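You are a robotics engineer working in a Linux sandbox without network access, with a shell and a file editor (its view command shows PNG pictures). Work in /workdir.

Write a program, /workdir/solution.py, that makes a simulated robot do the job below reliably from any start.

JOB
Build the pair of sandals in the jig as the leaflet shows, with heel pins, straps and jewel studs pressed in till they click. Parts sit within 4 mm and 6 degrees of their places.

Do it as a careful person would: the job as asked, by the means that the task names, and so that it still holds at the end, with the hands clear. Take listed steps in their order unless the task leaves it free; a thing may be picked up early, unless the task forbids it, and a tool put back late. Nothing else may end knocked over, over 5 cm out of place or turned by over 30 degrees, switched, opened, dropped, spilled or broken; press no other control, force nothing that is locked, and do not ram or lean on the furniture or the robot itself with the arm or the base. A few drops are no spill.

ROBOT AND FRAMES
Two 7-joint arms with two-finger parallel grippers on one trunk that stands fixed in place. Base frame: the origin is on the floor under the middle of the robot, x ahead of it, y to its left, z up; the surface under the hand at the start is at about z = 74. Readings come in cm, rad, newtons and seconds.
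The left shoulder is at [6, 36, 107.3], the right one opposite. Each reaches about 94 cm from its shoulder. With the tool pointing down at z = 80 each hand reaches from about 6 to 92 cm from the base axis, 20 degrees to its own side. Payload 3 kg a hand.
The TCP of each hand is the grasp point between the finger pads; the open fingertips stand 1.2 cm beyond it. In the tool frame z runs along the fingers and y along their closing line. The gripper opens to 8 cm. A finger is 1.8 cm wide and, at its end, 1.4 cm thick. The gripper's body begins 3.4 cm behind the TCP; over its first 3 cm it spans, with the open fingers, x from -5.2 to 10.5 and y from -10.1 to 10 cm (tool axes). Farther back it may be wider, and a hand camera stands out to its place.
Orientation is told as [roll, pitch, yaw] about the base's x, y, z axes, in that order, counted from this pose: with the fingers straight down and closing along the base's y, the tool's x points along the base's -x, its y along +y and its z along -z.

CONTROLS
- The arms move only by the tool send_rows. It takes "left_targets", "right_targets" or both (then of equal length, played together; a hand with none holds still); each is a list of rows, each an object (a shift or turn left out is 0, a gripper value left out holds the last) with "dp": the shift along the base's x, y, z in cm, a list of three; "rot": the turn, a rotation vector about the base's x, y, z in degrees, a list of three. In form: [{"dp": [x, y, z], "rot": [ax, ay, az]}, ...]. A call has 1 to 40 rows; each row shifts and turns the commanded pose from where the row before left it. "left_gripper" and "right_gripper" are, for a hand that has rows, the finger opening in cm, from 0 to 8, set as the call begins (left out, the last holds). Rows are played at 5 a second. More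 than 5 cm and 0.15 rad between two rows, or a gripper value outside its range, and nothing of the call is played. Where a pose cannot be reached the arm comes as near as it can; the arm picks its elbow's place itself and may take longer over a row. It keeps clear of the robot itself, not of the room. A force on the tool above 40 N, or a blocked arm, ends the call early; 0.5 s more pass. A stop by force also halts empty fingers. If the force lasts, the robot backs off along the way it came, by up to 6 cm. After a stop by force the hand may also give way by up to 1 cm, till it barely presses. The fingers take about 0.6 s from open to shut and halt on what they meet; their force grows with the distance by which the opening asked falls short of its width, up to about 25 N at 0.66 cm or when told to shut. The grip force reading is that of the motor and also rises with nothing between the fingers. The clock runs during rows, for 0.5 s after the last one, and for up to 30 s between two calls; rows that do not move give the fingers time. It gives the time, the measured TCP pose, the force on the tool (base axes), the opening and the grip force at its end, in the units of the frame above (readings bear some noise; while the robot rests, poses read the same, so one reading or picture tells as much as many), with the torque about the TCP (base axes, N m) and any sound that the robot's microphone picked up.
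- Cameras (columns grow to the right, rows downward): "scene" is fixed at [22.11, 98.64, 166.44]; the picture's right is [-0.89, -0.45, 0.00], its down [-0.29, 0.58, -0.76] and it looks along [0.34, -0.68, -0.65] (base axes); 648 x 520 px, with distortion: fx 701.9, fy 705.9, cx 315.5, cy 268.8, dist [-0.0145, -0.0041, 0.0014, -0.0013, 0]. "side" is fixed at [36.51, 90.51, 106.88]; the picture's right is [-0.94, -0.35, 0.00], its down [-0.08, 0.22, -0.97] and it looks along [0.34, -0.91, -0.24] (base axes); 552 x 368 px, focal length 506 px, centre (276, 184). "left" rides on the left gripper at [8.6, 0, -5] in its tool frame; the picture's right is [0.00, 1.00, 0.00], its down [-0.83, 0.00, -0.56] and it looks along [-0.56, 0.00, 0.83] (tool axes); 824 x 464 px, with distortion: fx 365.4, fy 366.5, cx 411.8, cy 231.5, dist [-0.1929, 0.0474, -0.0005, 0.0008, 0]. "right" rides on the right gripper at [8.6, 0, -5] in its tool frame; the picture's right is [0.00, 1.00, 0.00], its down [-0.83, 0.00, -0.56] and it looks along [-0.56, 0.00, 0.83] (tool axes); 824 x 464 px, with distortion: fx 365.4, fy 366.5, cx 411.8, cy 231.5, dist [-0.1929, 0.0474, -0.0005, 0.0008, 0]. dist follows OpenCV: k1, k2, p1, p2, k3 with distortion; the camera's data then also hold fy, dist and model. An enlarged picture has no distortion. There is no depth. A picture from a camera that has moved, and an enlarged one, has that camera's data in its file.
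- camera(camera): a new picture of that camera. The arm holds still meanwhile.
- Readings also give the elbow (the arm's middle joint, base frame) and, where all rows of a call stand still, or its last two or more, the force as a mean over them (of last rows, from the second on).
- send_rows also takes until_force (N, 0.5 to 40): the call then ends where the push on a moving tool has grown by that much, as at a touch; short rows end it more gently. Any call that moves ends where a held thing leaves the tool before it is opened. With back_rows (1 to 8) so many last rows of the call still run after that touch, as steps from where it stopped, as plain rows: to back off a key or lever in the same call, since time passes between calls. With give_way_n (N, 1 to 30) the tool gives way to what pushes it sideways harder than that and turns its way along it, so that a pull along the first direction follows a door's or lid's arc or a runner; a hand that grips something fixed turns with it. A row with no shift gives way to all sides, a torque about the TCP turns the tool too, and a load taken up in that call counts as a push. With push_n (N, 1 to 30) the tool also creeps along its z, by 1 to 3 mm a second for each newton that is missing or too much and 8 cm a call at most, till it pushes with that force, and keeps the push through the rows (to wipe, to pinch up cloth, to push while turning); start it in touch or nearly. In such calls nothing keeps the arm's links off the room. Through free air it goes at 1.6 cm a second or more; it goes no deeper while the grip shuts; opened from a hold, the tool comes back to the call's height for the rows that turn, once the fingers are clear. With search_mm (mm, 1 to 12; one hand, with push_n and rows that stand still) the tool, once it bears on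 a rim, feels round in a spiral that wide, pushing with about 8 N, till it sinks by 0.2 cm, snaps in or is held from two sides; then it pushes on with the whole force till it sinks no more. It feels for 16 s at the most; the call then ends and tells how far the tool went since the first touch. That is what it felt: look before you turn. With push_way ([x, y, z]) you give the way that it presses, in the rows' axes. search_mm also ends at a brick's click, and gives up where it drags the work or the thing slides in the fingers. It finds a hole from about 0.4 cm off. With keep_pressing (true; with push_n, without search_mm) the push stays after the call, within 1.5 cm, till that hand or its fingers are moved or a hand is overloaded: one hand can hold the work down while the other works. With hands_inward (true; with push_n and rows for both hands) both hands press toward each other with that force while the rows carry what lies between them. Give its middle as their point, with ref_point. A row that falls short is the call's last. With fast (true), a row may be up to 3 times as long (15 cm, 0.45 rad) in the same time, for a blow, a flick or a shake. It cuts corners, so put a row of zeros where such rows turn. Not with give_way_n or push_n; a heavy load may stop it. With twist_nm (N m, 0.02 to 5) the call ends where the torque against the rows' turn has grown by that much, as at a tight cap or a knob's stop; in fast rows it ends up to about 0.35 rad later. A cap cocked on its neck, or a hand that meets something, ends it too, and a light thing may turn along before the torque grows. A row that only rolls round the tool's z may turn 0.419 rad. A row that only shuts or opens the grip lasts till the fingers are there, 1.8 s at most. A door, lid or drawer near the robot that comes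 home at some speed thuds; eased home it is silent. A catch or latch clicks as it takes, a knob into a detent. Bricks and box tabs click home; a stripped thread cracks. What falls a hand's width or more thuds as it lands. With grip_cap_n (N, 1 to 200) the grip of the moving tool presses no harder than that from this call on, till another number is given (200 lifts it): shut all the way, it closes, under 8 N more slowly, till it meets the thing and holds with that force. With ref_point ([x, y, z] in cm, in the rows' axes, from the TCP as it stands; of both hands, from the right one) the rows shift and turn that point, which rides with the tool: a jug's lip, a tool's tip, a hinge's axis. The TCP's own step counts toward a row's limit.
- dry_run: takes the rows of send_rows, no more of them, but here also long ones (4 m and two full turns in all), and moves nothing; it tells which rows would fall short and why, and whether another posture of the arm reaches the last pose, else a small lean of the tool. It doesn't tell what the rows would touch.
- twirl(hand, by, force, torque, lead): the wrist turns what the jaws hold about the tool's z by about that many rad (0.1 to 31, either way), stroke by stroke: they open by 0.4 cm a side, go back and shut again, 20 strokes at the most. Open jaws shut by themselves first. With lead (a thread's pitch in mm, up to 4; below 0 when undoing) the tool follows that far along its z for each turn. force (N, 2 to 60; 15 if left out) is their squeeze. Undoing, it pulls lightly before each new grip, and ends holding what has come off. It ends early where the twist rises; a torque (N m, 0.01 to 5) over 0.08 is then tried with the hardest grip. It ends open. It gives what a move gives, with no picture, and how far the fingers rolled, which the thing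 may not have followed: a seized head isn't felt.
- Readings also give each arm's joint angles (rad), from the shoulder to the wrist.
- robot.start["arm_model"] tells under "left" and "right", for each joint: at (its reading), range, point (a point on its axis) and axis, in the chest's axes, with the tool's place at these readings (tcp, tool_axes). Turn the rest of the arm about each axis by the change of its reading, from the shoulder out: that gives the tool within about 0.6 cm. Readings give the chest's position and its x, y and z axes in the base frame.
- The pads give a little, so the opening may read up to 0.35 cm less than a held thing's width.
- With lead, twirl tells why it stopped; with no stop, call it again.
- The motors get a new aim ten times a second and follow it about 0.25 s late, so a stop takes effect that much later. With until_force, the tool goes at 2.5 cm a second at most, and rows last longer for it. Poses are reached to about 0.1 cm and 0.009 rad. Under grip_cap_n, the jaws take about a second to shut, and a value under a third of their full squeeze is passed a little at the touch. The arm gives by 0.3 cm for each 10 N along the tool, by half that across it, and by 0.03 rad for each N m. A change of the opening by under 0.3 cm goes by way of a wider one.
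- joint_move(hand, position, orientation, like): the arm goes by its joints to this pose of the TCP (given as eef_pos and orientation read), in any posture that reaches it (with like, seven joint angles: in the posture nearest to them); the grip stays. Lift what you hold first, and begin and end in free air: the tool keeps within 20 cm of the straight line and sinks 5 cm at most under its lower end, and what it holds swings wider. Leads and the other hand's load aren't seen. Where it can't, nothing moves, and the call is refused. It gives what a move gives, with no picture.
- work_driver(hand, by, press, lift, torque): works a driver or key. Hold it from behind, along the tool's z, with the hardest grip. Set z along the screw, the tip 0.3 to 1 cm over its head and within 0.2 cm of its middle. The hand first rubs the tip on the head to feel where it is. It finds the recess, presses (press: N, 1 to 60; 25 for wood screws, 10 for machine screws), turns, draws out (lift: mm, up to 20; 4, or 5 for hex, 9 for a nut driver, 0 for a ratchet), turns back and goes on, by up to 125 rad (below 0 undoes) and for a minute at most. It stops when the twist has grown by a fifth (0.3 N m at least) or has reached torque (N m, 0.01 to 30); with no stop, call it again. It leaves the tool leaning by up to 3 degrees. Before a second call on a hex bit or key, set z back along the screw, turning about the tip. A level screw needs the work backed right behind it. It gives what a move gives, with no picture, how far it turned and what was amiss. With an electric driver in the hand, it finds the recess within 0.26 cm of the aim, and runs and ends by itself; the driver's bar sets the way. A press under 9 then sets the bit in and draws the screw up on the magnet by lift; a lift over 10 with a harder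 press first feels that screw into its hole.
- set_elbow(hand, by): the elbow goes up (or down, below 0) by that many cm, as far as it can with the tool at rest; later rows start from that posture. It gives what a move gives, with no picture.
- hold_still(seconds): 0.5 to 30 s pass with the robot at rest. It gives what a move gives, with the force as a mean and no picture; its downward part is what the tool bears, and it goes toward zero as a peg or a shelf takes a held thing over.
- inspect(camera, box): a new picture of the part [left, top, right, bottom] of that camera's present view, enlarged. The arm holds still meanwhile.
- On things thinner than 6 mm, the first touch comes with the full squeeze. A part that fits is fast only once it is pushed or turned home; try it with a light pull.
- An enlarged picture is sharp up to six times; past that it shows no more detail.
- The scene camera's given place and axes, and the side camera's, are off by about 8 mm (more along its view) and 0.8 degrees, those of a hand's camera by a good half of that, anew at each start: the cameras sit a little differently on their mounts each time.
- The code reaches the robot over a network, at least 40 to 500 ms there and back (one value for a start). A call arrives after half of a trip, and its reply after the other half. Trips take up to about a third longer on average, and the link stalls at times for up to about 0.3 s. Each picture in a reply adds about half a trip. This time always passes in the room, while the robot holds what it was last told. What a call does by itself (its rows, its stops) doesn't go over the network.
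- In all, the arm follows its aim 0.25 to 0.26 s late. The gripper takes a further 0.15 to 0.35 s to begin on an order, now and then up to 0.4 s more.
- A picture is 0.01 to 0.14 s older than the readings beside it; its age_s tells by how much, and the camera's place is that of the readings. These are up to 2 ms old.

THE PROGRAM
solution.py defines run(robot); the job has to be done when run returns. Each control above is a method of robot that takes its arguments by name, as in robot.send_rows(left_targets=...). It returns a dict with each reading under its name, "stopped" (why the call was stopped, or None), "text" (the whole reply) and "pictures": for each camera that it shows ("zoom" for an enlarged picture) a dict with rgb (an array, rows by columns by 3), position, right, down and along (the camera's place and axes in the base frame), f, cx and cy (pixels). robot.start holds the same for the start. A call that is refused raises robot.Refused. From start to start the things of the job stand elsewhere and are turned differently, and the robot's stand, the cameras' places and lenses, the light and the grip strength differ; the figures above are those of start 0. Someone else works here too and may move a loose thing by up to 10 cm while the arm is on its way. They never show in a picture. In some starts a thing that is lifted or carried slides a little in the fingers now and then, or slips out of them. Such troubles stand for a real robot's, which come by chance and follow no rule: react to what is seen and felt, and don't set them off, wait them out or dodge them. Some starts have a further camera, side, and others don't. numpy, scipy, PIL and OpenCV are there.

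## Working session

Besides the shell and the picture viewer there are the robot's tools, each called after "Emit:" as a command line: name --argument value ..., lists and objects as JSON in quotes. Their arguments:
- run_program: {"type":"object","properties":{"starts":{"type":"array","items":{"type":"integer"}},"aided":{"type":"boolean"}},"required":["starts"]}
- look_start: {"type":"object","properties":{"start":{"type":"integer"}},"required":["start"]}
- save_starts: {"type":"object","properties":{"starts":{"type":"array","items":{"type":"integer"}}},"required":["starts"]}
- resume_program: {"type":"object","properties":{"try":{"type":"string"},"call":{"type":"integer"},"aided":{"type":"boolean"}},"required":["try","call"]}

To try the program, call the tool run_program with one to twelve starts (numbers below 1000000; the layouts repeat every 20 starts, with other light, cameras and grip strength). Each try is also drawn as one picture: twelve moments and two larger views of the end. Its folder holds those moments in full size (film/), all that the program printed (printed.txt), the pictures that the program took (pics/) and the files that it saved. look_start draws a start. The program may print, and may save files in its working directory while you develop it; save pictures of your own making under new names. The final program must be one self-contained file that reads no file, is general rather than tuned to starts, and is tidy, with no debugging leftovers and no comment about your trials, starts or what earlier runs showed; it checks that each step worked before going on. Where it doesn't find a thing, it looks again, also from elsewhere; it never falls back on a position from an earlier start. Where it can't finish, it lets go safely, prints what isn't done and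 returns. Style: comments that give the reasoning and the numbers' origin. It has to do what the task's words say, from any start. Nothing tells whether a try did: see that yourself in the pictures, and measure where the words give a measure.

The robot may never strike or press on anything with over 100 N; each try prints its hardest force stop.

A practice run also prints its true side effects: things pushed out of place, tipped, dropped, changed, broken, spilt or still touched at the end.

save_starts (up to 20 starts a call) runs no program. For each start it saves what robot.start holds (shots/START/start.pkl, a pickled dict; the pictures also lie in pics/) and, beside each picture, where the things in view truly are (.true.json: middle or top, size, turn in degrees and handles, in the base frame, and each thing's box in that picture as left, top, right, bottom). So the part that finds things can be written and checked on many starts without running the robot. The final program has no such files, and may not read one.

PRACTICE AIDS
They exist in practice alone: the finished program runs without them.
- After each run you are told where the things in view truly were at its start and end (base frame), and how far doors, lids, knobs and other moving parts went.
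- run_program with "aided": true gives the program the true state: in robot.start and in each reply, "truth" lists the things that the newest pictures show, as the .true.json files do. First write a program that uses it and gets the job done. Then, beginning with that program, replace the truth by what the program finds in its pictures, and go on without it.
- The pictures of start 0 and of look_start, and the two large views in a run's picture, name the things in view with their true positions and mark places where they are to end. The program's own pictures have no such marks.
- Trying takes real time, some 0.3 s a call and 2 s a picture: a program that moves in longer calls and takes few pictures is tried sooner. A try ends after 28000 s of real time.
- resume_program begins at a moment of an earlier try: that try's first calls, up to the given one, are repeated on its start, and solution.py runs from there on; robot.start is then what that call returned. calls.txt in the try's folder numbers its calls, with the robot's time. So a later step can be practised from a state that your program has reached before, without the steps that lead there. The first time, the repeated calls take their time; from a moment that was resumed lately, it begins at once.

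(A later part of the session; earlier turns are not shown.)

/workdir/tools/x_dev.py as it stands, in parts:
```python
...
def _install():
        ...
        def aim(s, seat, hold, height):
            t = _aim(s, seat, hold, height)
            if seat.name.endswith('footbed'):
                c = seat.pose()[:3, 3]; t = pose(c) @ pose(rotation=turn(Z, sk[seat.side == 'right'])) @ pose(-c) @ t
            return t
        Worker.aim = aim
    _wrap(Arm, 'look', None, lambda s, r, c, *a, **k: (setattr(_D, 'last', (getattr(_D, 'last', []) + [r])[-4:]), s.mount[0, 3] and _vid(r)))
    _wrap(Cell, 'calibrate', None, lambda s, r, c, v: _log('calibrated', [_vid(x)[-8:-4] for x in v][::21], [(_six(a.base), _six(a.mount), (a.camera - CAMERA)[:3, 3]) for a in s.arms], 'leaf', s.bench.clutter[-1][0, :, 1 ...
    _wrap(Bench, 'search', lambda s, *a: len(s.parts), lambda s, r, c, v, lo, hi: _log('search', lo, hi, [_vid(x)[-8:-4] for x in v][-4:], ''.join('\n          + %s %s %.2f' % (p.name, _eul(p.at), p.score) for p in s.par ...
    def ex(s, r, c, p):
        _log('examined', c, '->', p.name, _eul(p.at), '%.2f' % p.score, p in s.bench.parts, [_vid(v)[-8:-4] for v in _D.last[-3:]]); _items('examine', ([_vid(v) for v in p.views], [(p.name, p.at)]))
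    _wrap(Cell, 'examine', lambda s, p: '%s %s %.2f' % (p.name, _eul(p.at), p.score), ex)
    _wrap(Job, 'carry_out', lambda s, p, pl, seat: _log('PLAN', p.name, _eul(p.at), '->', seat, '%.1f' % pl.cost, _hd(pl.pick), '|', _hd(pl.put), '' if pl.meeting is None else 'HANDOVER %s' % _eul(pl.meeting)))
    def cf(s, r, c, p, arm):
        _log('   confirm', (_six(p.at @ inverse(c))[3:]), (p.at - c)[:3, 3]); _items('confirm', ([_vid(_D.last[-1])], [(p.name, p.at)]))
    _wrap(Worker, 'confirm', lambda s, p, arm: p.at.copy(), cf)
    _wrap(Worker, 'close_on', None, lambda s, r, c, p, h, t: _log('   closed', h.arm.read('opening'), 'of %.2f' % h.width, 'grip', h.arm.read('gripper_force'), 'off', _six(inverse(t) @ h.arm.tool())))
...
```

Emit:
run_program --starts '[212,213,215,216,219,203]' --aided true

```text
start 212: the program ran to its end; ended at 394 s after 213 calls; force stops 0; side effects: none; picture: runs/033_start212/film.png
truly, at the start (base frame, cm): heel tip middle [77.9, 8.9, 75.3], turned 57.0 degrees; pegged heel middle [90.6, 33.2, 76.2], turned 80.0 degrees; left slotted sole middle [55.1, 11.5, 76.8], turned 180.0 degrees; bent shank middle [61.4, 45.9, 75.0], turned 67.0 degrees; left footbed middle [61.1, 34.6, 77.2], turned 0.0 degrees; heel tip middle [78.3, -4.7, 75.3], turned -134.0 degrees; pegged heel middle [89.2, -30.3, 76.2], turned 26.0 degrees; right slotted sole middle [61.1, -9.5, 77.3], turned 0.0 degrees; bent shank middle [50.0, -34.8, 74.1], turned -174.0 degrees; right footbed middle [61.1, -20.6, 77.2], turned 0.0 degrees; padded heel pin middle [75.0, 49.4, 74.9], turned 100.0 degrees; tall silver strap middle [79.9, 41.9, 77.0], turned -69.0 degrees; low glitter strap middle [75.2, 22.2, 76.3], turned 78.0 degrees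; jewel stud middle [56.0, 26.9, 75.2], turned 131.0 degrees; padded heel pin middle [66.8, -0.2, 75.7], turned 109.0 degrees; tall silver strap middle [56.0, -0.5, 77.6], turned 109.0 degrees
truly, at the end (base frame, cm): heel tip middle [52.3, 12.0, 75.7], turned 0.0 degrees; pegged heel middle [94.6, 37.3, 76.2], turned 81.0 degrees; left slotted sole middle [43.7, 52.1, 75.8], turned 90.0 degrees; bent shank middle [61.4, 45.9, 75.0], turned 67.0 degrees; left footbed middle [61.1, 34.6, 77.2], turned 0.0 degrees; heel tip middle [52.3, 2.1, 75.7], turned 0.0 degrees; pegged heel middle [89.2, -30.3, 76.2], turned 26.0 degrees; right slotted sole middle [61.1, -9.5, 77.3], turned 0.0 degrees; bent shank middle [50.0, -34.8, 74.1], turned -174.0 degrees; right footbed middle [61.1, -20.6, 77.2], turned 0.0 degrees; padded heel pin middle [75.0, 49.4, 74.9], turned 100.0 degrees; tall silver strap middle [79.9, 41.9, 77.0], turned -69.0 degrees; low glitter strap middle [75.2, 22.2, 76.3], turned 78.0 degrees; jewel stud middle [56.0, 26.9, 75.2], turned 131.0 degrees; padded heel pin middle [43.5, 23.8, 74.9], turned -113.0 degrees; tall silver strap middle [43.8, -10.0, 76.8], turned -30.0 degrees
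204 Setback: the heel doesn't lie as it did
213 CRASH ine 2990, in g
    r = f(self, *a, **k)
  File "solution.py", line 2222, in examine
    if not self.search_close(views, part.centre()):
           ~~~~~~~~~~~~~~~~~^^^^^^^^^^^^^^^^^^^^^^
  File "solution.py", line 2234, in search_close
    self.bench.search(views, spot[:2] - reach, spot[:2] + reach, thorough=True)
    ~~~~~~~~~~~~~~~~~^^^^^^^^^^^^^^^^^^^^^^^^^^^^^^^^^^^^^^^^^^^^^^^^^^^^^^^^^^
  File "solution.py", line 2989, in g
    c = before(self, *a, **k) if before else None
        ~~~~~~^^^^^^^^^^^^^^^
TypeError: _install.<locals>.<lambda>() got an unexpected keyword argument 'thorough'

start 213: the program ran to its end; ended at 1371 s after 816 calls; force stops 0; side effects: none; picture: runs/033_start213/film.png
truly, at the start (base frame, cm): heel tip middle [72.8, 19.2, 75.3], turned 115.0 degrees; pegged heel middle [88.1, 43.9, 76.2], turned -87.0 degrees; left slotted sole middle [53.9, 2.1, 76.7], turned 121.0 degrees; bent shank middle [46.9, 43.8, 74.3], turned -70.0 degrees; left footbed middle [61.1, 29.6, 77.2], turned 0.0 degrees; heel tip middle [80.2, -5.2, 75.3], turned -2.0 degrees; pegged heel middle [60.3, 20.8, 76.6], turned 147.0 degrees; right slotted sole middle [61.1, -14.5, 77.3], turned 0.0 degrees; bent shank middle [73.1, -38.9, 74.1], turned 8.0 degrees; right footbed middle [61.1, -25.6, 77.2], turned 0.0 degrees; padded heel pin middle [67.4, 6.5, 75.7], turned -168.0 degrees; tall silver strap middle [91.2, 29.5, 76.8], turned 167.0 degrees; low glitter strap middle [67.4, 43.5, 75.9], turned 12.0 degrees; jewel stud middle [85.0, 38.0, 74.8], turned -83.0 degrees; padded heel pin middle [78.6, -13.1, 75.3], turned 99.0 degrees; tall silver strap middle [82.2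, -30.7, 77.0], turned -111.0 degrees
truly, at the end (base frame, cm): heel tip middle [52.3, 7.0, 75.7], turned -1.0 degrees; pegged heel middle [52.3, 6.9, 77.6], turned 1.0 degrees; left slotted sole middle [61.1, 7.0, 77.1], turned 1.0 degrees; bent shank middle [55.7, 7.0, 77.6], turned 1.0 degrees; left footbed middle [61.1, 7.1, 77.6], turned 1.0 degrees; heel tip middle [52.2, -2.9, 75.7], turned -1.0 degrees; pegged heel middle [52.2, -2.9, 77.6], turned -1.0 degrees; right slotted sole middle [61.0, -3.0, 77.1], turned -1.0 degrees; bent shank middle [55.6, -3.0, 77.6], turned -1.0 degrees; right footbed middle [61.0, -3.0, 77.6], turned -1.0 degrees; padded heel pin middle [52.6, 7.0, 77.7], turned -80.0 degrees; tall silver strap middle [64.4, 7.1, 77.7], turned 1.0 degrees; low glitter strap middle [68.5, 7.2, 76.9], turned 1.0 degrees; jewel stud middle [64.4, 7.1, 80.7], turned -114.0 degrees; padded heel pin middle [52.5, -2.9, 77.7], turned 54.0 degrees; tall silver strap middle [64.4, -3.0, 77.7], turned 179.0 degrees
797 Setback: the left sandal is out of its nest

start 215: the program ran to its end; ended at 336 s after 208 calls; force stops 0; side effects: none; picture: runs/033_start215/film.png
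truly, at the start (base frame, cm): heel tip middle [79.0, 1.8, 75.3], turned 1.0 degrees; pegged heel middle [72.4, 14.6, 76.6], turned -15.0 degrees; left slotted sole middle [51.1, 0.7, 77.3], turned -109.0 degrees; bent shank middle [48.6, 31.3, 77.0], turned 171.0 degrees; left footbed middle [61.1, 24.6, 77.2], turned 0.0 degrees; heel tip middle [79.6, -8.5, 75.3], turned -20.0 degrees; pegged heel middle [75.5, -46.1, 76.2], turned -104.0 degrees; right slotted sole middle [65.9, -19.9, 76.8], turned 0.0 degrees; bent shank middle [49.6, -41.6, 74.1], turned -180.0 degrees; right footbed middle [61.1, -30.6, 77.2], turned 0.0 degrees; padded heel pin middle [64.2, -2.0, 75.7], turned -53.0 degrees; tall silver strap middle [88.4, 27.9, 76.8], turned -21.0 degrees; low glitter strap middle [84.5, 38.2, 75.9], turned -164.0 degrees; jewel stud middle [69.7, 2.2, 75.6], turned 99.0 degrees; padded heel pin middle [78.8, -30.2, 76.1], turned 24.0 degrees; tall silver strap middle [64.6, -42.1, 77.0], turned 49.0 degrees
truly, at the end (base frame, cm): heel tip middle [52.4, 2.0, 75.7], turned 0.0 degrees; pegged heel middle [75.3, 13.5, 76.6], turned 21.0 degrees; left slotted sole middle [39.5, 14.0, 75.8], turned 90.0 degrees; bent shank middle [48.6, 31.3, 77.0], turned 171.0 degrees; left footbed middle [61.1, 24.6, 77.2], turned 0.0 degrees; heel tip middle [52.3, -8.0, 75.7], turned 0.0 degrees; pegged heel middle [75.5, -46.1, 76.2], turned -104.0 degrees; right slotted sole middle [65.9, -19.9, 76.8], turned 0.0 degrees; bent shank middle [49.6, -41.6, 74.1], turned -180.0 degrees; right footbed middle [61.1, -30.6, 77.2], turned 0.0 degrees; padded heel pin middle [43.6, -20.1, 74.9], turned -82.0 degrees; tall silver strap middle [88.4, 27.9, 76.8], turned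 -21.0 degrees; low glitter strap middle [84.5, 38.2, 75.9], turned -164.0 degrees; jewel stud middle [43.4, 42.1, 74.8], turned 77.0 degrees; padded heel pin middle [78.8, -30.2, 76.1], turned 24.0 degrees; tall silver strap middle [64.6, -42.1, 77.0], turned 49.0 degrees
199 Setback: the heel doesn't lie as it did
208 CRASH ine 2990, in g
    r = f(self, *a, **k)
  File "solution.py", line 2222, in examine
    if not self.search_close(views, part.centre()):
           ~~~~~~~~~~~~~~~~~^^^^^^^^^^^^^^^^^^^^^^
  File "solution.py", line 2234, in search_close
    self.bench.search(views, spot[:2] - reach, spot[:2] + reach, thorough=True)
    ~~~~~~~~~~~~~~~~~^^^^^^^^^^^^^^^^^^^^^^^^^^^^^^^^^^^^^^^^^^^^^^^^^^^^^^^^^^
  File "solution.py", line 2989, in g
    c = before(self, *a, **k) if before else None
        ~~~~~~^^^^^^^^^^^^^^^
TypeError: _install.<locals>.<lambda>() got an unexpected keyword argument 'thorough'

start 216: the program ran to its end; ended at 123 s after 102 calls; force stops 0; side effects: none; picture: runs/033_start216/film.png
truly, at the start (base frame, cm): heel tip middle [80.0, 16.2, 75.3], turned 0.0 degrees; pegged heel middle [79.5, 23.2, 76.6], turned 0.0 degrees; left slotted sole middle [61.1, 28.5, 77.3], turned 0.0 degrees; bent shank middle [55.8, 47.8, 77.5], turned 0.0 degrees; left footbed middle [61.1, 39.6, 77.2], turned 0.0 degrees; heel tip middle [78.7, 9.3, 75.3], turned -2.0 degrees; pegged heel middle [57.4, -3.9, 76.6], turned 129.0 degrees; right slotted sole middle [50.8, 10.5, 76.7], turned 18.0 degrees; bent shank middle [48.2, -4.9, 76.9], turned 157.0 degrees; right footbed middle [61.1, -15.6, 77.2], turned 0.0 degrees; padded heel pin middle [71.4, 16.0, 75.7], turned 136.0 degrees; tall silver strap middle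 [78.6, 51.2, 76.8], turned -163.0 degrees; low glitter strap middle [67.5, 47.6, 76.3], turned 116.0 degrees; jewel stud middle [88.2, 41.7, 74.8], turned -100.0 degrees; padded heel pin middle [82.0, -27.5, 74.9], turned -15.0 degrees; tall silver strap middle [93.2, -16.6, 76.8], turned 60.0 degrees
truly, at the end (base frame, cm): heel tip middle [80.0, 16.2, 75.3], turned 0.0 degrees; pegged heel middle [79.5, 23.2, 76.6], turned 0.0 degrees; left slotted sole middle [61.1, 28.5, 77.3], turned 0.0 degrees; bent shank middle [55.8, 47.8, 77.5], turned 0.0 degrees; left footbed middle [61.1, 39.6, 77.2], turned 0.0 degrees; heel tip middle [78.7, 9.3, 75.3], turned -2.0 degrees; pegged heel middle [57.4, -3.9, 76.6], turned 129.0 degrees; right slotted sole middle [50.8, 10.5, 76.7], turned 18.0 degrees; bent shank middle [48.2, -4.9, 76.9], turned 157.0 degrees; right footbed middle [61.1, -15.6, 77.2], turned 0.0 degrees; padded heel pin middle [71.4, 16.0, 75.7], turned 136.0 degrees; tall silver strap middle [78.6, 51.2, 76.8], turned -163.0 degrees; low glitter strap middle [67.5, 47.6, 76.3], turned 116.0 degrees; jewel stud middle [88.2, 41.7, 74.8], turned -100.0 degrees; padded heel pin middle [82.0, -27.5, 74.9], turned -15.0 degrees; tall silver strap middle [93.2, -16.6, 76.8], turned 60.0 degrees
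102 CRASH y", line 2253, in take_stock
    self.search_close(self.look_round(doubt.points(), 3, 3.5), doubt.centre())
    ~~~~~~~~~~~~~~~~~^^^^^^^^^^^^^^^^^^^^^^^^^^^^^^^^^^^^^^^^^^^^^^^^^^^^^^^^^
  File "solution.py", line 2234, in search_close
    self.bench.search(views, spot[:2] - reach, spot[:2] + reach, thorough=True)
    ~~~~~~~~~~~~~~~~~^^^^^^^^^^^^^^^^^^^^^^^^^^^^^^^^^^^^^^^^^^^^^^^^^^^^^^^^^^
  File "solution.py", line 2989, in g
    c = before(self, *a, **k) if before else None
        ~~~~~~^^^^^^^^^^^^^^^
TypeError: _install.<locals>.<lambda>() got an unexpected keyword argument 'thorough'

start 219: the program ran to its end; ended at 1206 s after 770 calls; force stops 0; side effects: none; picture: runs/033_start219/film.png
truly, at the start (base frame, cm): heel tip middle [77.1, 16.7, 75.3], turned 6.0 degrees; pegged heel middle [73.2, 24.0, 76.6], turned 175.0 degrees; left slotted sole middle [53.2, 8.1, 76.6], turned -7.0 degrees; bent shank middle [69.6, 44.3, 74.3], turned 110.0 degrees; left footbed middle [61.1, 34.6, 77.2], turned 0.0 degrees; heel tip middle [80.2, 9.3, 75.3], turned -131.0 degrees; pegged heel middle [78.5, -2.9, 76.6], turned -179.0 degrees; right slotted sole middle [61.1, -9.5, 77.3], turned 0.0 degrees; bent shank middle [50.9, -34.0, 74.1], turned 17.0 degrees; right footbed middle [61.1, -20.6, 77.2], turned 0.0 degrees; padded heel pin middle [55.2, 17.3, 75.3], turned 65.0 degrees; tall silver strap middle [61.7, 17.9, 77.4], turned -177.0 degrees; low glitter strap middle [70.1, 4.3, 76.7], turned 166.0 degrees; jewel stud middle [76.9, 29.9, 76.4], turned -103.0 degrees; padded heel pin middle [92.4, -25.8, 74.9], turned 164.0 degrees; tall silver strap middle [69.2, -30.0, 77.0], turned -137.0 degrees
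truly, at the end (base frame, cm): heel tip middle [52.4, 12.0, 75.7], turned 0.0 degrees; pegged heel middle [52.3, 12.0, 77.6], turned 0.0 degrees; left slotted sole middle [61.1, 12.0, 77.1], turned 0.0 degrees; bent shank middle [55.8, 12.0, 77.6], turned -1.0 degrees; left footbed middle [61.1, 11.9, 77.6], turned 0.0 degrees; heel tip middle [52.4, 2.0, 75.7], turned 0.0 degrees; pegged heel middle [52.3, 1.9, 77.6], turned 0.0 degrees; right slotted sole middle [61.1, 2.0, 77.1], turned 1.0 degrees; bent shank middle [55.8, 1.9, 77.6], turned 1.0 degrees; right footbed middle [61.1, 2.1, 77.6], turned 1.0 degrees; padded heel pin middle [52.7, 12.0, 77.9], turned -105.0 degrees; tall silver strap middle [64.5, 11.9, 77.7], turned 180.0 degrees; low glitter strap middle [68.5, 11.9, 76.9], turned 180.0 degrees; jewel stud middle [64.5, 11.9, 80.7], turned 96.0 degrees; padded heel pin middle [52.7, 2.0, 77.8], turned 97.0 degrees; tall silver strap middle [64.5, 2.0, 77.7], turned -179.0 degrees
410 Setback: the left footbed lies beside its place
465 Setback: the right footbed lies beside its place
770 CRASH ine 2990, in g
    r = f(self, *a, **k)
  File "solution.py", line 2222, in examine
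    if not self.search_close(views, part.centre()):
           ~~~~~~~~~~~~~~~~~^^^^^^^^^^^^^^^^^^^^^^
  File "solution.py", line 2234, in search_close
    self.bench.search(views, spot[:2] - reach, spot[:2] + reach, thorough=True)
    ~~~~~~~~~~~~~~~~~^^^^^^^^^^^^^^^^^^^^^^^^^^^^^^^^^^^^^^^^^^^^^^^^^^^^^^^^^^
  File "solution.py", line 2989, in g
    c = before(self, *a, **k) if before else None
        ~~~~~~^^^^^^^^^^^^^^^
TypeError: _install.<locals>.<lambda>() got an unexpected keyword argument 'thorough'

start 203: the program ran to its end; ended at 1495 s after 872 calls; force stops 0; side effects: none; picture: runs/033_start203/film.png
truly, at the start (base frame, cm): heel tip middle [79.5, 16.0, 75.3], turned 0.0 degrees; pegged heel middle [78.8, 24.3, 76.6], turned 6.0 degrees; left slotted sole middle [61.1, 28.5, 77.3], turned 0.0 degrees; bent shank middle [72.5, 37.6, 75.8], turned 77.0 degrees; left footbed middle [53.9, 12.5, 76.6], turned -44.0 degrees; heel tip middle [91.2, 36.7, 74.9], turned -87.0 degrees; pegged heel middle [74.9, -31.6, 76.2], turned -51.0 degrees; right slotted sole middle [61.1, -4.5, 77.3], turned 0.0 degrees; bent shank middle [55.8, -30.0, 74.1], turned 29.0 degrees; right footbed middle [61.1, -15.6, 77.2], turned 0.0 degrees; padded heel pin middle [71.9, 6.8, 75.4], turned 101.0 degrees; tall silver strap middle [66.5, 45.0, 77.2], turned -56.0 degrees; low glitter strap middle [72.8, 53.2, 75.9], turned -103.0 degrees; jewel stud middle [52.0, 51.2, 74.8], turned 23.0 degrees; padded heel pin middle [90.8, -17.1, 74.9], turned 97.0 degrees; tall silver strap middle [72.9, 14.7, 77.2], turned -140.0 degrees
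truly, at the end (base frame, cm): heel tip middle [52.4, 7.0, 75.7], turned 0.0 degrees; pegged heel middle [52.3, 17.1, 77.6], turned 0.0 degrees; left slotted sole middle [61.2, 17.0, 77.1], turned -1.0 degrees; bent shank middle [55.8, 17.1, 77.6], turned 0.0 degrees; left footbed middle [61.2, 17.0, 77.6], turned -1.0 degrees; heel tip middle [52.4, 17.1, 75.7], turned 0.0 degrees; pegged heel middle [52.3, 7.1, 77.6], turned 0.0 degrees; right slotted sole middle [61.1, 7.0, 77.1], turned -1.0 degrees; right footbed middle [61.1, 7.0, 77.6], turned 0.0 degrees; padded heel pin middle [52.6, 17.1, 77.8], turned -131.0 degrees; tall silver strap middle [64.5, 6.9, 77.7], turned 0.0 degrees; low glitter strap middle [68.6, 16.9, 76.9], turned 180.0 degrees; jewel stud middle [64.6, 17.0, 80.7], turned -71.0 degrees; padded heel pin middle [52.6, 7.0, 77.7], turned 56.0 degrees; tall silver strap middle [64.6, 17.0, 77.7], turned -180.0 degrees; low glitter strap middle [68.5, 6.9, 76.9], turned 0.0 degrees
389 Setback: the fingers would be in the way of the shank
```

```bash
cd /workdir; sed -i "s/_wrap(Bench, 'search', lambda s, \*a: len(s.parts), lambda s, r, c, v, lo, hi: /_wrap(Bench, 'search', lambda s, *a, **k: len(s.parts), lambda s, r, c, v, lo, hi, **k: /" tools/x_dev.py; grep -c "lo, hi, \*\*k" tools/x_dev.py; cat tools/lg.sh; W=170 tools/lg.sh 033_start219 700 775 | tail -60
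```

```text
1
#!/bin/bash
# lg.sh RUN [from] [to] [v]: condensed log
f=$(ls -d /workdir/runs/$1*)/log.txt
if [ -z "$4" ]; then P='arrival|  fit |confirm|closed|^ +\+ |calibrated|rows .*stop: None.*\{\} *$|rows .*TOUCH.*\{\} *$'; else P='  fit |^ +\+ '; fi
awk -v a=${2:-0} -v b=${3:-99999} '($1+0>=a && $1+0<=b) || $1+0==0' $f | grep -Ev "$P" | sed -E 's/ +/ /g; s/^ ?([0-9]+) [0-9]+ [0-9]+/\1/; s/\[ /[/g; s/ \]/]/g' | cut -c1-${W:-190}
709 ## Done: low strap of the right sandal
710 UNWIND right [1.68 0.5 -2.23 2.56 0.48 0.96 -0.9] False
711 unwound [-0.46 -0.32 -0.06 2.58 -0.02 0.87 -0.51] [0.1 0.07 0.02 0.11 -0.11 0.15] None
712 PLAN stud [24.31 22.92 2.25 -0.01 0. -3.45] -> stud of the left sandal 0.9 l w2.0/3.0 th0 lean0 yaw-18 c0.0 | l w2.0/3.0 th0 lean0 yaw179 c0.0 
723 load 1.00 [-0.12 0.05 0.04] [-1.75 -0.17 -0.01] ['v177']
729 load 0.85 [0.08 0.01 -0.05] [-1.92 2.27 -0.09] ['v178', 'v179']
729 support [11.98 4.91 1.89 -0.02 -0.46 -0.57] part [12.13 4.93 8.67 2.56 1.55 -165.23]
731 rows left 9 {'until_force': 5} stop: None F [0.3, 0.6, 0.1] op 1.88 {'heard': 'snap'} 
731 let go at [11.92 4.92 6.51 -0.02 -0.03 -164.76]
735 seat [0.03 0.02] [11.93 4.91 6.5 1.03 -0.48 -164.77] wanted [11.95 4.91 6.5 0. 0. -0.57]
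735 ## Done: stud of the left sandal
743 examined stud [6.64 -44.56 0.48 -0.05 34.82 -83.36] 0.87 -> stud [6.6 -44.53 0.6 -0.05 34.81 -80.01] 0.97 True ['v181', 'v182', 'v183']
745 PLAN stud [6.6 -44.53 0.6 -0.05 34.81 -80.01] -> None 6.7 r w2.0/3.0 th36 lean1 yaw-79 c0.6 | r w2.0/3.0 th36 lean1 yaw0 c5.6 
754 load 0.98 [-0.4 -0.03 0.25] [3.13 -0.28 -2.27] ['v185']
759 let go at [-8.84 -16.97 1.51 -10.42 33.24 -167.98]
770 Traceback (most recent call last):
 File "solution.py", line 3075, in run
 else: _real_run(robot)
 ~~~~~~~~~^^^^^^^
 File "solution.py", line 2913, in run
 job.work()
 ~~~~~~~~^^
 File "solution.py", line 2691, in work
 self.put_right()
 ~~~~~~~~~~~~~~^^
 File "solution.py", line 2990, in g
 r = f(self, *a, **k)
 File "solution.py", line 2743, in put_right
 self.examine_unclear()
 ~~~~~~~~~~~~~~~~~~~~^^
 File "solution.py", line 2228, in examine_unclear
 self.examine(part)
 ~~~~~~~~~~~~^^^^^^
 File "solution.py", line 2990, in g
 r = f(self, *a, **k)
 File "solution.py", line 2222, in examine
 if not self.search_close(views, part.centre()):
 ~~~~~~~~~~~~~~~~~^^^^^^^^^^^^^^^^^^^^^^
 File "solution.py", line 2234, in search_close
 self.bench.search(views, spot[:2] - reach, spot[:2] + reach, thorough=True)
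 ~~~~~~~~~~~~~~~~~^^^^^^^^^^^^^^^^^^^^^^^^^^^^^^^^^^^^^^^^^^^^^^^^^^^^^^^^^^
 File "solution.py", line 2989, in g
 c = before(self, *a, **k) if before else None
 ~~~~~~^^^^^^^^^^^^^^^
TypeError: _install.<locals>.<lambda>() got an unexpected keyword argument 'thorough'

770 ## CRASH ine 2990, in g
 r = f(self, *a, **k)
 File "solution.py", line 2222, in examine
 if not self.search_close(views, part.centre()):
 ~~~~~~~~~~~~~~~~~^^^^^^^^^^^^^^^^^^^^^^
 File "solution.py", line 2234, in search_close
 self.bench.search(views, spot[:2] - reach, spot[:2] + reach, thorough=True)
 ~~~~~~~~~~~~~~~~~^^^^^^^^^^^^^^^^^^^^^^^^^^^^^^^^^^^^^^^^^^^^^^^^^^^^^^^^^^
 File "solution.py", line 2989, in g
 c = before(self, *a, **k) if before else None
 ~~~~~~^^^^^^^^^^^^^^^
TypeError: _install.<locals>.<lambda>() got an unexpected keyword argument 'thorough'

770 end, cpu 172 rss 420
```

```bash
cd /workdir; grep -n "push_n': 10\|pressed\|##" runs/033_start213/log.txt | cut -c1-220 | tail -50;  W=170 tools/lg.sh 033_start213 775 830 | tail -50
```

```text
179: 135  224  337 ## Done: heel tip of the left sandal
267: 182  289  406 ## Done: heel tip of the right sandal
315: 209  340  458 ## Done: heel of the left sandal
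361: 235  389  512 ## Done: heel of the right sandal
419: 272  453  596    pressed 0
424: 274  453  599 ## Done: left sole of the left sandal
472: 301  493  658 ## Done: right sole of the right sandal
528: 338  558  749 ## Done: shank of the left sandal
620: 399  665  881 ## Done: shank of the right sandal
680: 436  726  953    pressed 0
685: 438  726  956 ## Done: left footbed of the left sandal
737: 471  775 1013    pressed 0
742: 473  775 1016 ## Done: right footbed of the right sandal
804: 509  841 1098       rows right 10 {'push_n': 10} stop: None F [3.1, 0.5, 10.3] op 0.0 {} ('', [52.24, 6.91, 82.83])
818: 518  865 1120    pressed 1
823: 520  865 1123 ## Done: pin of the left sandal
911: 572  966 1226       rows left 10 {'push_n': 10} stop: None F [-1.2, -1.7, 8.6] op 0.0 {} ('', [52.53, -2.8, 82.63])
922: 579  983 1241    pressed 1
927: 581  983 1243 ## Done: pin of the right sandal
1020: 636 1084 1353 ## Done: tall strap of the left sandal
1062: 660 1124 1397 ## Done: tall strap of the right sandal
1128: 700 1190 1486    pressed 1
1133: 702 1190 1489 ## Done: low strap of the left sandal
1193: 738 1254 1578    pressed 1
1198: 740 1254 1581 ## Done: low strap of the right sandal
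1242: 765 1288 1628 ## Done: stud of the left sandal
1286: 790 1327 1680 ## Done: stud of the right sandal
1294: 797 1341 1696 ## Setback: the left sandal is out of its nest
777 load 0.98 [-0.11 0.02 0.09] [-1.23 0.49 -0.] ['v181']
783 load 0.86 [0.19 0.01 -0.11] [0.71 2.18 -0.06] ['v182', 'v183']
783 support [11.91 -5.07 1.94 -0.03 -1.48 -1.12] part [11.83 -5.31 8.97 -1.95 -0.76 104.15]
786 rows right 9 {'until_force': 5} stop: None F [0.5, -1.1, 1.7] op 1.91 {'heard': 'snap'} 
786 let go at [11.9 -5.01 6.54 0.4 -0.13 104.21]
790 seat [0.05 0.08] [11.83 -5.07 6.55 -1.62 -0.66 104.22] wanted [11.79 -5.07 6.5 0. 0. -1.12]
790 ## Done: stud of the right sandal
797 final look_over 0.58 0.80 [-0.04 4.88 5.44 3.63 -0.52 0.1]
797 ## Setback: the left sandal is out of its nest
803 examined left footbed [-0.04 4.88 5.44 3.63 -0.52 0.1] 0.00 -> left footbed [-0.04 4.91 5.41 -0.01 -0.1 0.92] 0.87 True ['v187', 'v188', 'v189']
809 final look_over 0.94 0.77 [-0.02 4.93 5.39 0.06 -0.05 0.88]
809 final look_over 1.00 0.53 [0.03 4.96 5.88 -0.86 1.18 -173.73]
809 final look_over 0.75 0.69 [11.86 5.1 1.94 0.24 0.3 0.95]
809 final look_over 0.78 0.53 [15.93 5.15 1.89 0.04 -1.83 1.1]
809 final look_over 0.81 0.82 [11.85 5.1 6.45 2.26 0.08 -28.9]
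815 final look_over 0.74 0.79 [-0.09 -4.89 5.46 0.03 -0. -0.74]
815 final look_over 1.00 0.82 [-0.04 -4.9 5.94 1.28 -0.72 -35.92]
815 final look_over 0.79 0.73 [11.85 -5.03 1.92 0.81 -1.36 -1.33]
815 final look_over 0.79 0.62 [15.76 -5.09 1.87 0.22 -0.53 178.93]
815 final look_over 0.81 0.81 [11.78 -5.01 6.51 -2.06 -2.18 104.71]
816 end, cpu 175 rss 524
```

```bash
cd /workdir; cat src/e_arm.py
```

```text
# ---------------------------------------------------------------- the hand's bulk

# Gripper body, the box on its back, the camera with its stalk, and the wrist.
BODY = [box(-2.1, 2.1, -10.2, 10.2, -10, -3.4), box(-5.2, -2.1, -1.7, 1.7, -8, -4.4),
        box(6.8, 10.6, -1.5, 1.5, -7.5, -3.2), box(2.1, 8, -1.5, 1.5, -11, -7), lathe(0, 0, [(5, -21), (5, -10)], 8)]
# The same as a few balls (x, y, z, radius), to keep the two hands apart. The last holds the wrist's links.
BALLS = np.array([[0, 0, -1, 4], [0, 6, -5, 6], [0, -6, -5, 6], [8.6, 0, -6, 4], [0, 0, -13, 7], [0, 0, -22, 13]])


def skin_of(solids, spacing):
    shape = Shape(solids, step=spacing)
    points = np.vstack([shape.hull, shape.edge, scatter(shape.triangles, 0.8 * spacing)[0]])
    return points[np.unique(np.floor(points / spacing * 1.5), axis=0, return_index=True)[1]]


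PAD, BACKING, SHAFT = finger_solids(0)[:3]
PAD_POINTS = skin_of([np.concatenate([PAD[:, :2], BACKING[:, 2:]], axis=1)], 0.33)
SHAFT_POINTS, BODY_POINTS, BODY_DETAIL = skin_of([SHAFT], 0.55), skin_of(BODY, 1.6), skin_of(BODY[:4], 0.6)


def placed(poses, points):
    """These points, given in each of many poses' own frames, in the outer frame."""
    return points @ poses[:, :3, :3].transpose(0, 2, 1) + poses[:, None, :3, 3]


def room_under(ground, tools, points, wider):
    """For each pose, the least height of these points of the tool over things that are taken as so much wider."""
    spots = (placed(np.float32(some), np.float32(points)) for some in np.array_split(tools, 1 + len(tools) // 200))
    return np.concatenate([(s[..., 2] - ground.at(s, wider)).min(axis=1) for s in spots])


def finger_room(ground, tools, openings, margin=0.0):
    """The pads may come within 0.04 cm of what is under them; the coarser points of the shafts need more room."""
    room = np.full(len(tools), np.inf)
    for side in (1, -1):
        moved = tools.copy()
        moved[:, :3, 3] += side * np.broadcast_to(openings, len(tools))[:, None] / 2 * tools[:, :3, 1]
        for points, above in ((PAD_POINTS, 0.04), (SHAFT_POINTS, 0.1 + margin / 2)):
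            room = np.minimum(room, room_under(ground, moved, points * [1, side, 1], 0.1 + margin) - above)
    return room


def headroom(ground, tools, openings, margin=0.0):
    """By how much each pose keeps the hand above the ground, with things taken as wider by a margin.

    The body's coarse points need much room. Where that alone rules a pose out, finer points decide.
    """
    fingers = finger_room(ground, tools, openings, margin)
    body = room_under(ground, tools, BODY_POINTS, 0.6 + margin) - 0.4 - margin
    close = np.nonzero((body < 0) & (fingers > -0.5))[0]
    close = close[room_under(ground, tools[close], BODY_POINTS, 0.1 + margin) > 0.25 + margin]
    body[close] = room_under(ground, tools[close], BODY_DETAIL, 0.25 + margin) - 0.25 - margin
    return np.minimum(fingers, body)


def hands_gap(tools, other):
    """The gap between a hand in each of these poses and the other hand."""
    distances = np.linalg.norm(placed(tools, BALLS[:, :3])[:, :, None] - apply(other, BALLS[:, :3]), axis=-1)
    return (distances - BALLS[:, 3:] - BALLS[:, 3]).min(axis=(1, 2))


def divided(start, path, shift, degrees):
    """The poses along a path, at most so many cm and degrees apart."""
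    poses = []
    for a, b in zip([start] + path, path):
        count = max(np.linalg.norm(b[:3, 3] - a[:3, 3]) / shift, np.degrees(np.linalg.norm(turn_between(a, b))) / degrees)
        poses += [blend(a, b, (i + 1) / np.ceil(count)) for i in range(int(np.ceil(count))) if count > 1e-4]
    return poses


def viewpoint(target, distance, heading, slant):
    """The tool's pose that has its camera look at a point, toward a heading and so far off the vertical.

    The point is kept 10 degrees above the picture's middle, well away from the fingers.
    """
    rotation = turn(Z, heading) @ turn(Y, 24 - slant) @ TOOL_DOWN
    sight = turn(Z, heading) @ turn(Y, -slant) @ -Z
    return pose(target - distance * sight - rotation @ CAMERA[:3, 3], rotation)


# ---------------------------------------------------------------- the arms

class Trouble(Exception):
    """A step didn't go as it should."""


class Dropped(Trouble):
    def __init__(self, arm):
        super().__init__(f"the {arm.load.part.name} slipped out of the {arm.hand} hand")
        self.arm = arm


# What a hand holds: the part, its pose in the tool's frame, the width between the pads, and the attempts to lay it down.
Load = collections.namedtuple("Load", "part at width attempts", defaults=[0])
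# cm that a hand on its way keeps from things beside it. It cuts corners, so with less room it goes more slowly.
MARGINS = (1.2, 0.5, 0)
TOUCH = 5       # N; well over the force reading's noise of about 1 N, and too little to do harm


class Link:
    """The robot, its latest readings, and the count of the clicks that it has heard."""

    def __init__(self, robot):
        self.robot, self.readings, self.clicks, self.arms = robot, robot.start, 0, []

    def play(self, rows, rest=1, **options):
        """Plays each hand's rows together, then some still ones, as the arms follow 0.25 s late."""
        count = max(len(own) for own in rows.values()) + rest
        for first in range(0, count, 40):
            padded = {hand + "_targets": (own + [{}] * (count - len(own)))[first:first + 40] for hand, own in rows.items()}
            self.readings = self.robot.send_rows(**padded, **options)
            self.clicks += sum(str(self.readings.get("heard")).count(word) for word in ("snap", "click"))
            for arm in self.arms:
                gone = f"({arm.hand} hand): the held thing left" in str(self.readings["stopped"])
                if arm.load and (gone or arm.read("opening") < min(0.12, arm.load.width - 0.4)):
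                    raise Dropped(arm)
            if self.readings["stopped"]:
                break
        return self.readings["stopped"]


class Arm:
    """One arm with its hand and camera. Poses are told in the bench's frame."""

    def __init__(self, link, hand, base):
        start = link.robot.start
        self.link, self.hand, self.base = link, hand, base
        link.arms.append(self)
        self.camera = CAMERA        # the camera's pose in the tool's frame, as the pictures tell it
        self.mount, self.cast = np.eye(4), np.zeros(3)      # how the real camera differs from that, and in colour
        self.lens = {key: start["pictures"][hand][key] for key in ("f", "fy", "cx", "cy", "dist")}
        self.size = np.array(start["pictures"][hand]["rgb"].shape[1::-1])
        self.eye = View(start["pictures"][hand])
        self.shots = [(self.reading(), self.eye.told)]      # the tool's reading and the camera's told pose at each picture
        self.load = None
        model, chest = start["arm_model"][hand], pose(start["chest position"], np.transpose(start["chest axes"]))
        self.home, self.limits = np.array(model["at"]), np.array(model["range"]).T
        self.limits[0, 3] = max(self.limits[0, 3], 0.5)       # the elbow is straight at about 0.47 rad
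        self.pivots, self.axes = apply(chest, model["point"]), unit(model["axis"]) @ chest[:3, :3].T
        self.end = chest @ pose(model["tcp"], np.transpose(model["tool_axes"]))

    def read(self, name):
        return np.array(self.link.readings[f"{self.hand}_{name}"])

    def reading(self):
        return pose(self.read("eef_pos"), Rotation.from_euler("xyz", self.read("orientation")).as_matrix() @ TOOL_DOWN)

    def place_camera(self):
        """Finds the camera's told place on this hand: what turns with the hand of the gap between pictures and readings.

        The rest of the gap is a bias of the readings. The small weights settle the share along the upright axis.
        """
        readings, told = np.array(self.shots).swapaxes(0, 1)
        gaps = (told @ inverse(CAMERA) - readings)[:, :3, 3].ravel()
        slopes = np.vstack([np.c_[reading[:3, :3], np.eye(3)] for reading in readings])
        shift = np.linalg.solve(slopes.T @ slopes + np.diag(np.repeat([0.01, 0.1], 3)), slopes.T @ gaps)[:3]
        self.camera = shifted(CAMERA, shift)

    def tool(self):
        """The tool's pose as a picture would tell it, since all measuring rests on pictures.

        The readings bear a small bias and some noise; a picture taken since the last move takes out both.
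        """
        reading, back = self.reading(), inverse(self.camera)
        shots = self.shots[-1:] if np.allclose(reading, self.shots[-1][0]) else self.shots[-15:]
        bias = np.median([twist_between(then, told @ back, then[:3, 3]) for then, told in shots], axis=0)
        return inverse(self.base) @ twisted(reading, bias, reading[:3, 3])

    def fingers(self):
        return apply(self.tool(), mesh(finger_solids(self.read("opening"))))

    def triangles(self):
        return np.concatenate([self.fingers(), apply(self.tool(), mesh(BODY))])

    def look(self, points=None, margin=1.0):
        """A picture, enlarged round these points if there are any."""
        if points is None:
            picture = self.link.robot.camera(camera=self.hand)["pictures"][self.hand]
        else:
            picture = self.link.robot.inspect(camera=self.hand, box=self.frame(points, margin))["pictures"]["zoom"]
        view = View(picture, self.hand, self.mount, self.cast)
        self.shots.append((self.reading(), view.told))
        view.pose = inverse(self.base) @ view.pose
        view.screens = view.local(self.fingers())
        return view

    def would_see(self, tool, points, blockers):
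        """The share of these points that the camera would see from a pose of the tool."""
        self.eye.pose = tool @ CAMERA
        return 1 - self.eye.hides(points, blockers).mean()

    def frame(self, points, margin):
        """The box in the camera's own picture that holds these points; it is no smaller than stays sharp."""
        local = apply(inverse(self.tool() @ self.camera @ self.mount), points)
        flat = np.clip(local[:, :2] / np.maximum(local[:, 2:], 1), -1.2, 1.2)
        square, (k1, k2, *_) = (flat ** 2).sum(axis=1, keepdims=True), self.lens["dist"]
        pixels = flat * (1 + k1 * square + k2 * square ** 2) * self.lens["f"] + [self.lens["cx"], self.lens["cy"]]
        half = np.ptp(pixels, axis=0) / 2 + margin * self.lens["f"] / max(np.median(local[:, 2]), 5)
        half = self.size * np.clip((half / self.size).max(), 1 / 12, 1 / 2)
        middle = np.clip((pixels.min(axis=0) + pixels.max(axis=0)) / 2, half, self.size - half)
        return [int(value) for value in np.r_[middle - half, middle + half]]

    def forward(self, joints):
        """For rows of joint angles: the tool's poses, and the joints' points and axes, in the base frame."""
        rotation, shift = np.tile(np.eye(3), (len(joints), 1, 1)), np.zeros((len(joints), 3))
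        pivots, axes = [], []
        for pivot, axis, change in zip(self.pivots, self.axes, (joints - self.home).T):
            pivots.append(rotation @ pivot + shift)
            axes.append(rotation @ axis)
            rotation = rotation @ Rotation.from_rotvec(np.outer(change, axis)).as_matrix()
            shift = pivots[-1] - rotation @ pivot
        return many_poses(shift, rotation) @ self.end, np.stack(pivots, axis=1), np.stack(axes, axis=1)

    def reach_left(self, tools):
        """The cm that the stretched arm, 71.9 to the wrist, has to spare. The wrist is 20.7 cm behind the TCP and 8.8 aside."""
        goals = self.base @ tools
        span = goals[:, :3, 3] - 20.7 * goals[:, :3, 2] - self.pivots[0]
        return 71.9 - np.hypot(dots(span, goals[:, :3, 2]), np.linalg.norm(np.cross(span, goals[:, :3, 2]), axis=1) - 8.8)

    def may_reach(self, tools):
        return self.reach_left(tools) > 0.3

    def postures(self, tools):
        """Joint angles for many poses (damped least squares from the start's posture), and which are reached."""
        goals, (low, high) = self.base @ tools, self.limits
        joints = np.tile(self.home, (len(goals), 1))
        stiffness = np.array([1, 1, 0.5, 1, 0.7, 1, 3])     # the last joint is to do the turning about the tool
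        for step in range(16):
            reached, pivots, axes = self.forward(joints)
            errors = np.c_[(goals - reached)[:, :3, 3] / 30,
                           Rotation.from_matrix(goals[:, :3, :3] @ reached[:, :3, :3].transpose(0, 2, 1)).as_rotvec()]
            slopes = np.concatenate([np.cross(axes, reached[:, None, :3, 3] - pivots) / 30, axes], axis=2) * stiffness[:, None]
            normal = slopes.transpose(0, 2, 1) @ slopes + np.eye(6) * (0.1 if step < 5 else 0.002)
            change = (slopes @ np.linalg.solve(normal, errors[..., None]))[..., 0] * stiffness
            change[:, :6] *= np.minimum(1, 0.5 / np.maximum(np.abs(change[:, :6]).max(axis=1, keepdims=True), 1e-9))
            joints = joints + change
            joints[:, :6] = np.clip(joints[:, :6], low[:6], high[:6])
        # As far as the wrist is straight, joints 5 and 7 turn the hand alike. Where they make well over half a turn
        # together, the robot goes the other way round.
        middle = (low[6] + high[6]) / 2
        joints[:, 6] -= 2 * np.pi * np.round((joints[:, 6] - middle) / (2 * np.pi))
        total = joints[:, 6] - middle + joints[:, 4] * dots(axes[:, 4], axes[:, 6])
        joints[:, 6] -= 2 * np.pi * np.sign(total) * (np.abs(total) > np.pi + 0.7)
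        return joints, np.abs(errors).max(axis=1) < 0.005

    def wrist_room(self, joints, ground):
        """By how much the wrist and the forearm clear the ground; they come low behind a leaning hand.

        They are taken as balls of 5.7 cm: three along the wrist's axis, where the forearm bulges out, and two further up.
        """
        _, pivots, axes = self.forward(joints)
        wrist, across, up = pivots[:, 5], axes[:, 5], unit(pivots[:, 3] - pivots[:, 5])
        balls = apply(inverse(self.base), np.stack([wrist + a * across + b * up for a, b in (
            (-1, 0), (3, 0), (7, 0), (6, 10), (2, 20))], axis=1))
        return (balls[..., 2] - np.maximum(ground.at(balls, 3.5) + 5.7, ground.at(balls, 6) + 4)).min(axis=1)

    def solve(self, tools, ground):
        """Joint angles for many poses, and each one's strain.

        The strain grows as a joint nears its limit, arm or wrist get straight or the hand crosses to the other side.
        It is infinite where the pose is out of reach, or the wrist would come within 0.7 cm of something.
        """
        joints, reached = np.tile(self.home, (len(tools), 1)), self.may_reach(tools)
        if reached.any():
            joints[reached], reached[reached.copy()] = self.postures(tools[reached])
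        spare = np.minimum(joints - self.limits[0], self.limits[1] - joints)
        strain = 8 * (np.maximum(0.5 - spare, 0) ** 2).sum(axis=1) + 0.3 * joints[:, 4] ** 2
        strain += 4 * np.maximum(0.4 - joints[:, 5], 0) ** 2
        strain += (np.maximum(-SIDE[self.hand] * (self.base @ tools)[:, 1, 3], 0) / 25) ** 2
        room = self.wrist_room(joints, ground)
        strain += 0.12 * np.maximum(4 - room, 0) ** 2 + 0.16 * np.maximum(4 - self.reach_left(tools), 0) ** 2
        return joints, np.where(reached & (spare.min(axis=1) > 0.08) & (room > 0.7), strain, np.inf)

    def rows(self, poses):
        """Rows that lead from the present pose through these."""
        turned = self.base[:3, :3]
        return [{"dp": (turned @ (b - a)[:3, 3]).tolist(), "rot": np.degrees(turned @ turn_between(a, b)).tolist()}
                for a, b in zip([self.tool()] + poses, poses)]

    def can_follow(self, path):
        return "every row is in reach" in self.link.robot.dry_run(**{self.hand + "_targets": self.rows(path)})["text"]

    def follow(self, path, shift=4.5, opening=None, **options):
        """Moves along a path, so many cm a row; tells why it was stopped, if it was.

        It isn't sent beyond its reach, where the elbow would snap through to the wrong side.
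        """
        here = self.tool()
        poses = divided(here, path, shift, 8)
        if self.reach_left(np.array([here] + poses)).min() < min(0.1, self.reach_left(here[None])[0] - 0.05):
            raise Trouble(f"the {self.hand} arm is too short")
        if opening is not None:
            options[self.hand + "_gripper"] = float(np.clip(opening, 0, 8))
        stopped = self.link.play({self.hand: self.rows(poses)}, **options)
        late = "left the tool" in str(stopped)        # a loss that has been dealt with may be told one call late
        return self.follow(path, shift, **options) if late else stopped

    def feel(self, goal, force):
        """Goes straight to a pose or to a touch. It slows down toward the end, where a touch is likeliest."""
        here = self.tool()
        length = np.linalg.norm((goal - here)[:3, 3])
        path = [blend(goal, here, left / length) for left in (0.9, 0.65, 0.45, 0.3, 0.15) if left < length - 0.1]
        return self.follow(path + [goal], 0.4, until_force=force)

    def move(self, path, shift=4.5, opening=None, **options):
        """Follows a path through free air, where the hand has to arrive. After a push it falls short at first."""
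        stopped = self.follow(path, shift, opening, **options)
        if not stopped and 0.4 < self.misses(path[-1]) < 2.5:
            stopped = self.follow(path[-1:], 1)
        if stopped or self.misses(path[-1]) > 0.6:
            raise Trouble(f"the {self.hand} hand didn't arrive ({stopped or 'out of reach'})")
        if self.touches():
            raise Trouble(f"the {self.hand} hand touches something")

    def touches(self):
        return np.linalg.norm(self.read("wrist_force")) > TOUCH

    def misses(self, goal):
        """How far the hand is from a pose; a turn counts by its effect 8 cm away."""
        here = self.tool()
        return max(np.linalg.norm((goal - here)[:3, 3]), 8 * np.linalg.norm(turn_between(here, goal)))

    def settle(self, goal):
        """Takes out what a move leaves of an error, up to 0.1 cm and 0.009 rad. The joints stick over less."""
        for _ in range(3):
            here = self.tool()
            off = np.linalg.norm((goal - here)[:3, 3]) > 0.07 or np.linalg.norm(turn_between(here, goal)) > 0.009
            if off and not self.touches():
                self.follow([goal])

    def wound_up(self):
        """With the upper arm upright, joints 1 and 3 share an axis and drift apart, till one of them is at its end."""
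        return np.abs(self.read("joint angles")[[0, 2]]).max() > 1.2

    def overstretched(self):
        """Once the elbow is past straight, rows can't bring the hand back toward the shoulder."""
        return self.read("joint angles")[3] < self.limits[0, 3] - 0.05

    def unwind(self, goal):
        """Goes to a pose by the joints, into the usual posture with the elbow up. The hand swings about on the way."""
        like, reading = self.postures(goal[None])[0][0], self.base @ goal
        turns = Rotation.from_matrix(reading[:3, :3] @ TOOL_DOWN).as_euler("xyz")
        self.link.readings = self.link.robot.joint_move(hand=self.hand, position=reading[:3, 3].tolist(),
                                                        orientation=turns.tolist(), like=like.tolist())

    def route(self, goal, ground, other=None, start=None, margin=MARGINS[0]):
        """The lowest way to a pose that keeps a margin: up, across and down, and round the leaflet or the other hand.

        The hand turns as it would if the joints moved evenly, so that none of them runs into its limit.
        """
        here = self.tool() if start is None else start
        joints = self.postures(np.array([here, goal]))[0]
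        if start is None:       # the readings tell which way round the wrist has gone
            joints[0, 6] += 2 * np.pi * np.round((self.read("joint angles") - joints[0])[[4, 6]].sum() / (2 * np.pi))
        turns = [here] + [inverse(self.base) @ t for t in self.forward(np.linspace(*joints, 4)[1:3])[0]] + [goal]
        if np.abs(joints[1] - joints[0])[4:].max() < 1.5:
            turns = [here, goal]
        for height, limit in itertools.product((0, 8, 11, 14, 18, 22, 27), (99, 22)):
            lifted = [shifted(end, Z * max(height - end[2, 3], 0)) for end in (here, goal)]
            ends = [end[:3, 3] - X * max(end[0, 3] - limit, 0) for end in lifted]
            across = [pose(p, t[:3, :3]) for p, t in zip(np.linspace(*ends, len(turns)), turns)]
            poses = np.array([lifted[0]] + divided(lifted[0], across + lifted[1:], 1.5, 6))
            room = min(headroom(ground, poses, opening, margin).min() for opening in (2, 8))
            if self.load:
                points = placed(poses, apply(self.load.at, self.load.part.shape.points[::3]))
                room = min(room, (points[..., 2] - ground.at(points, 1 + 1.25 * margin)).min())
            reached = self.reach_left(poses).min() > min(0.3, *self.reach_left(np.array([here, goal]))) - 0.04
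            if room > 1.2 and reached and (other is None or hands_gap(np.r_[poses, [goal]], other).min() > 1.5):
                if self.wrist_room(self.postures(poses[::2])[0], ground).min() > 0.6 + 0.75 * margin:
                    return [lifted[0]] + across + [lifted[1], goal]
        return None

    def any_route(self, goal, ground, other=None, start=None):
        """A route with the widest margin that there is room for, and the cm a row at which it may be followed."""
        for margin in MARGINS:
            path = self.route(goal, ground, other, start, margin)
            if path:
                return path, 1.5 + 2.5 * margin
        return None, 0
```

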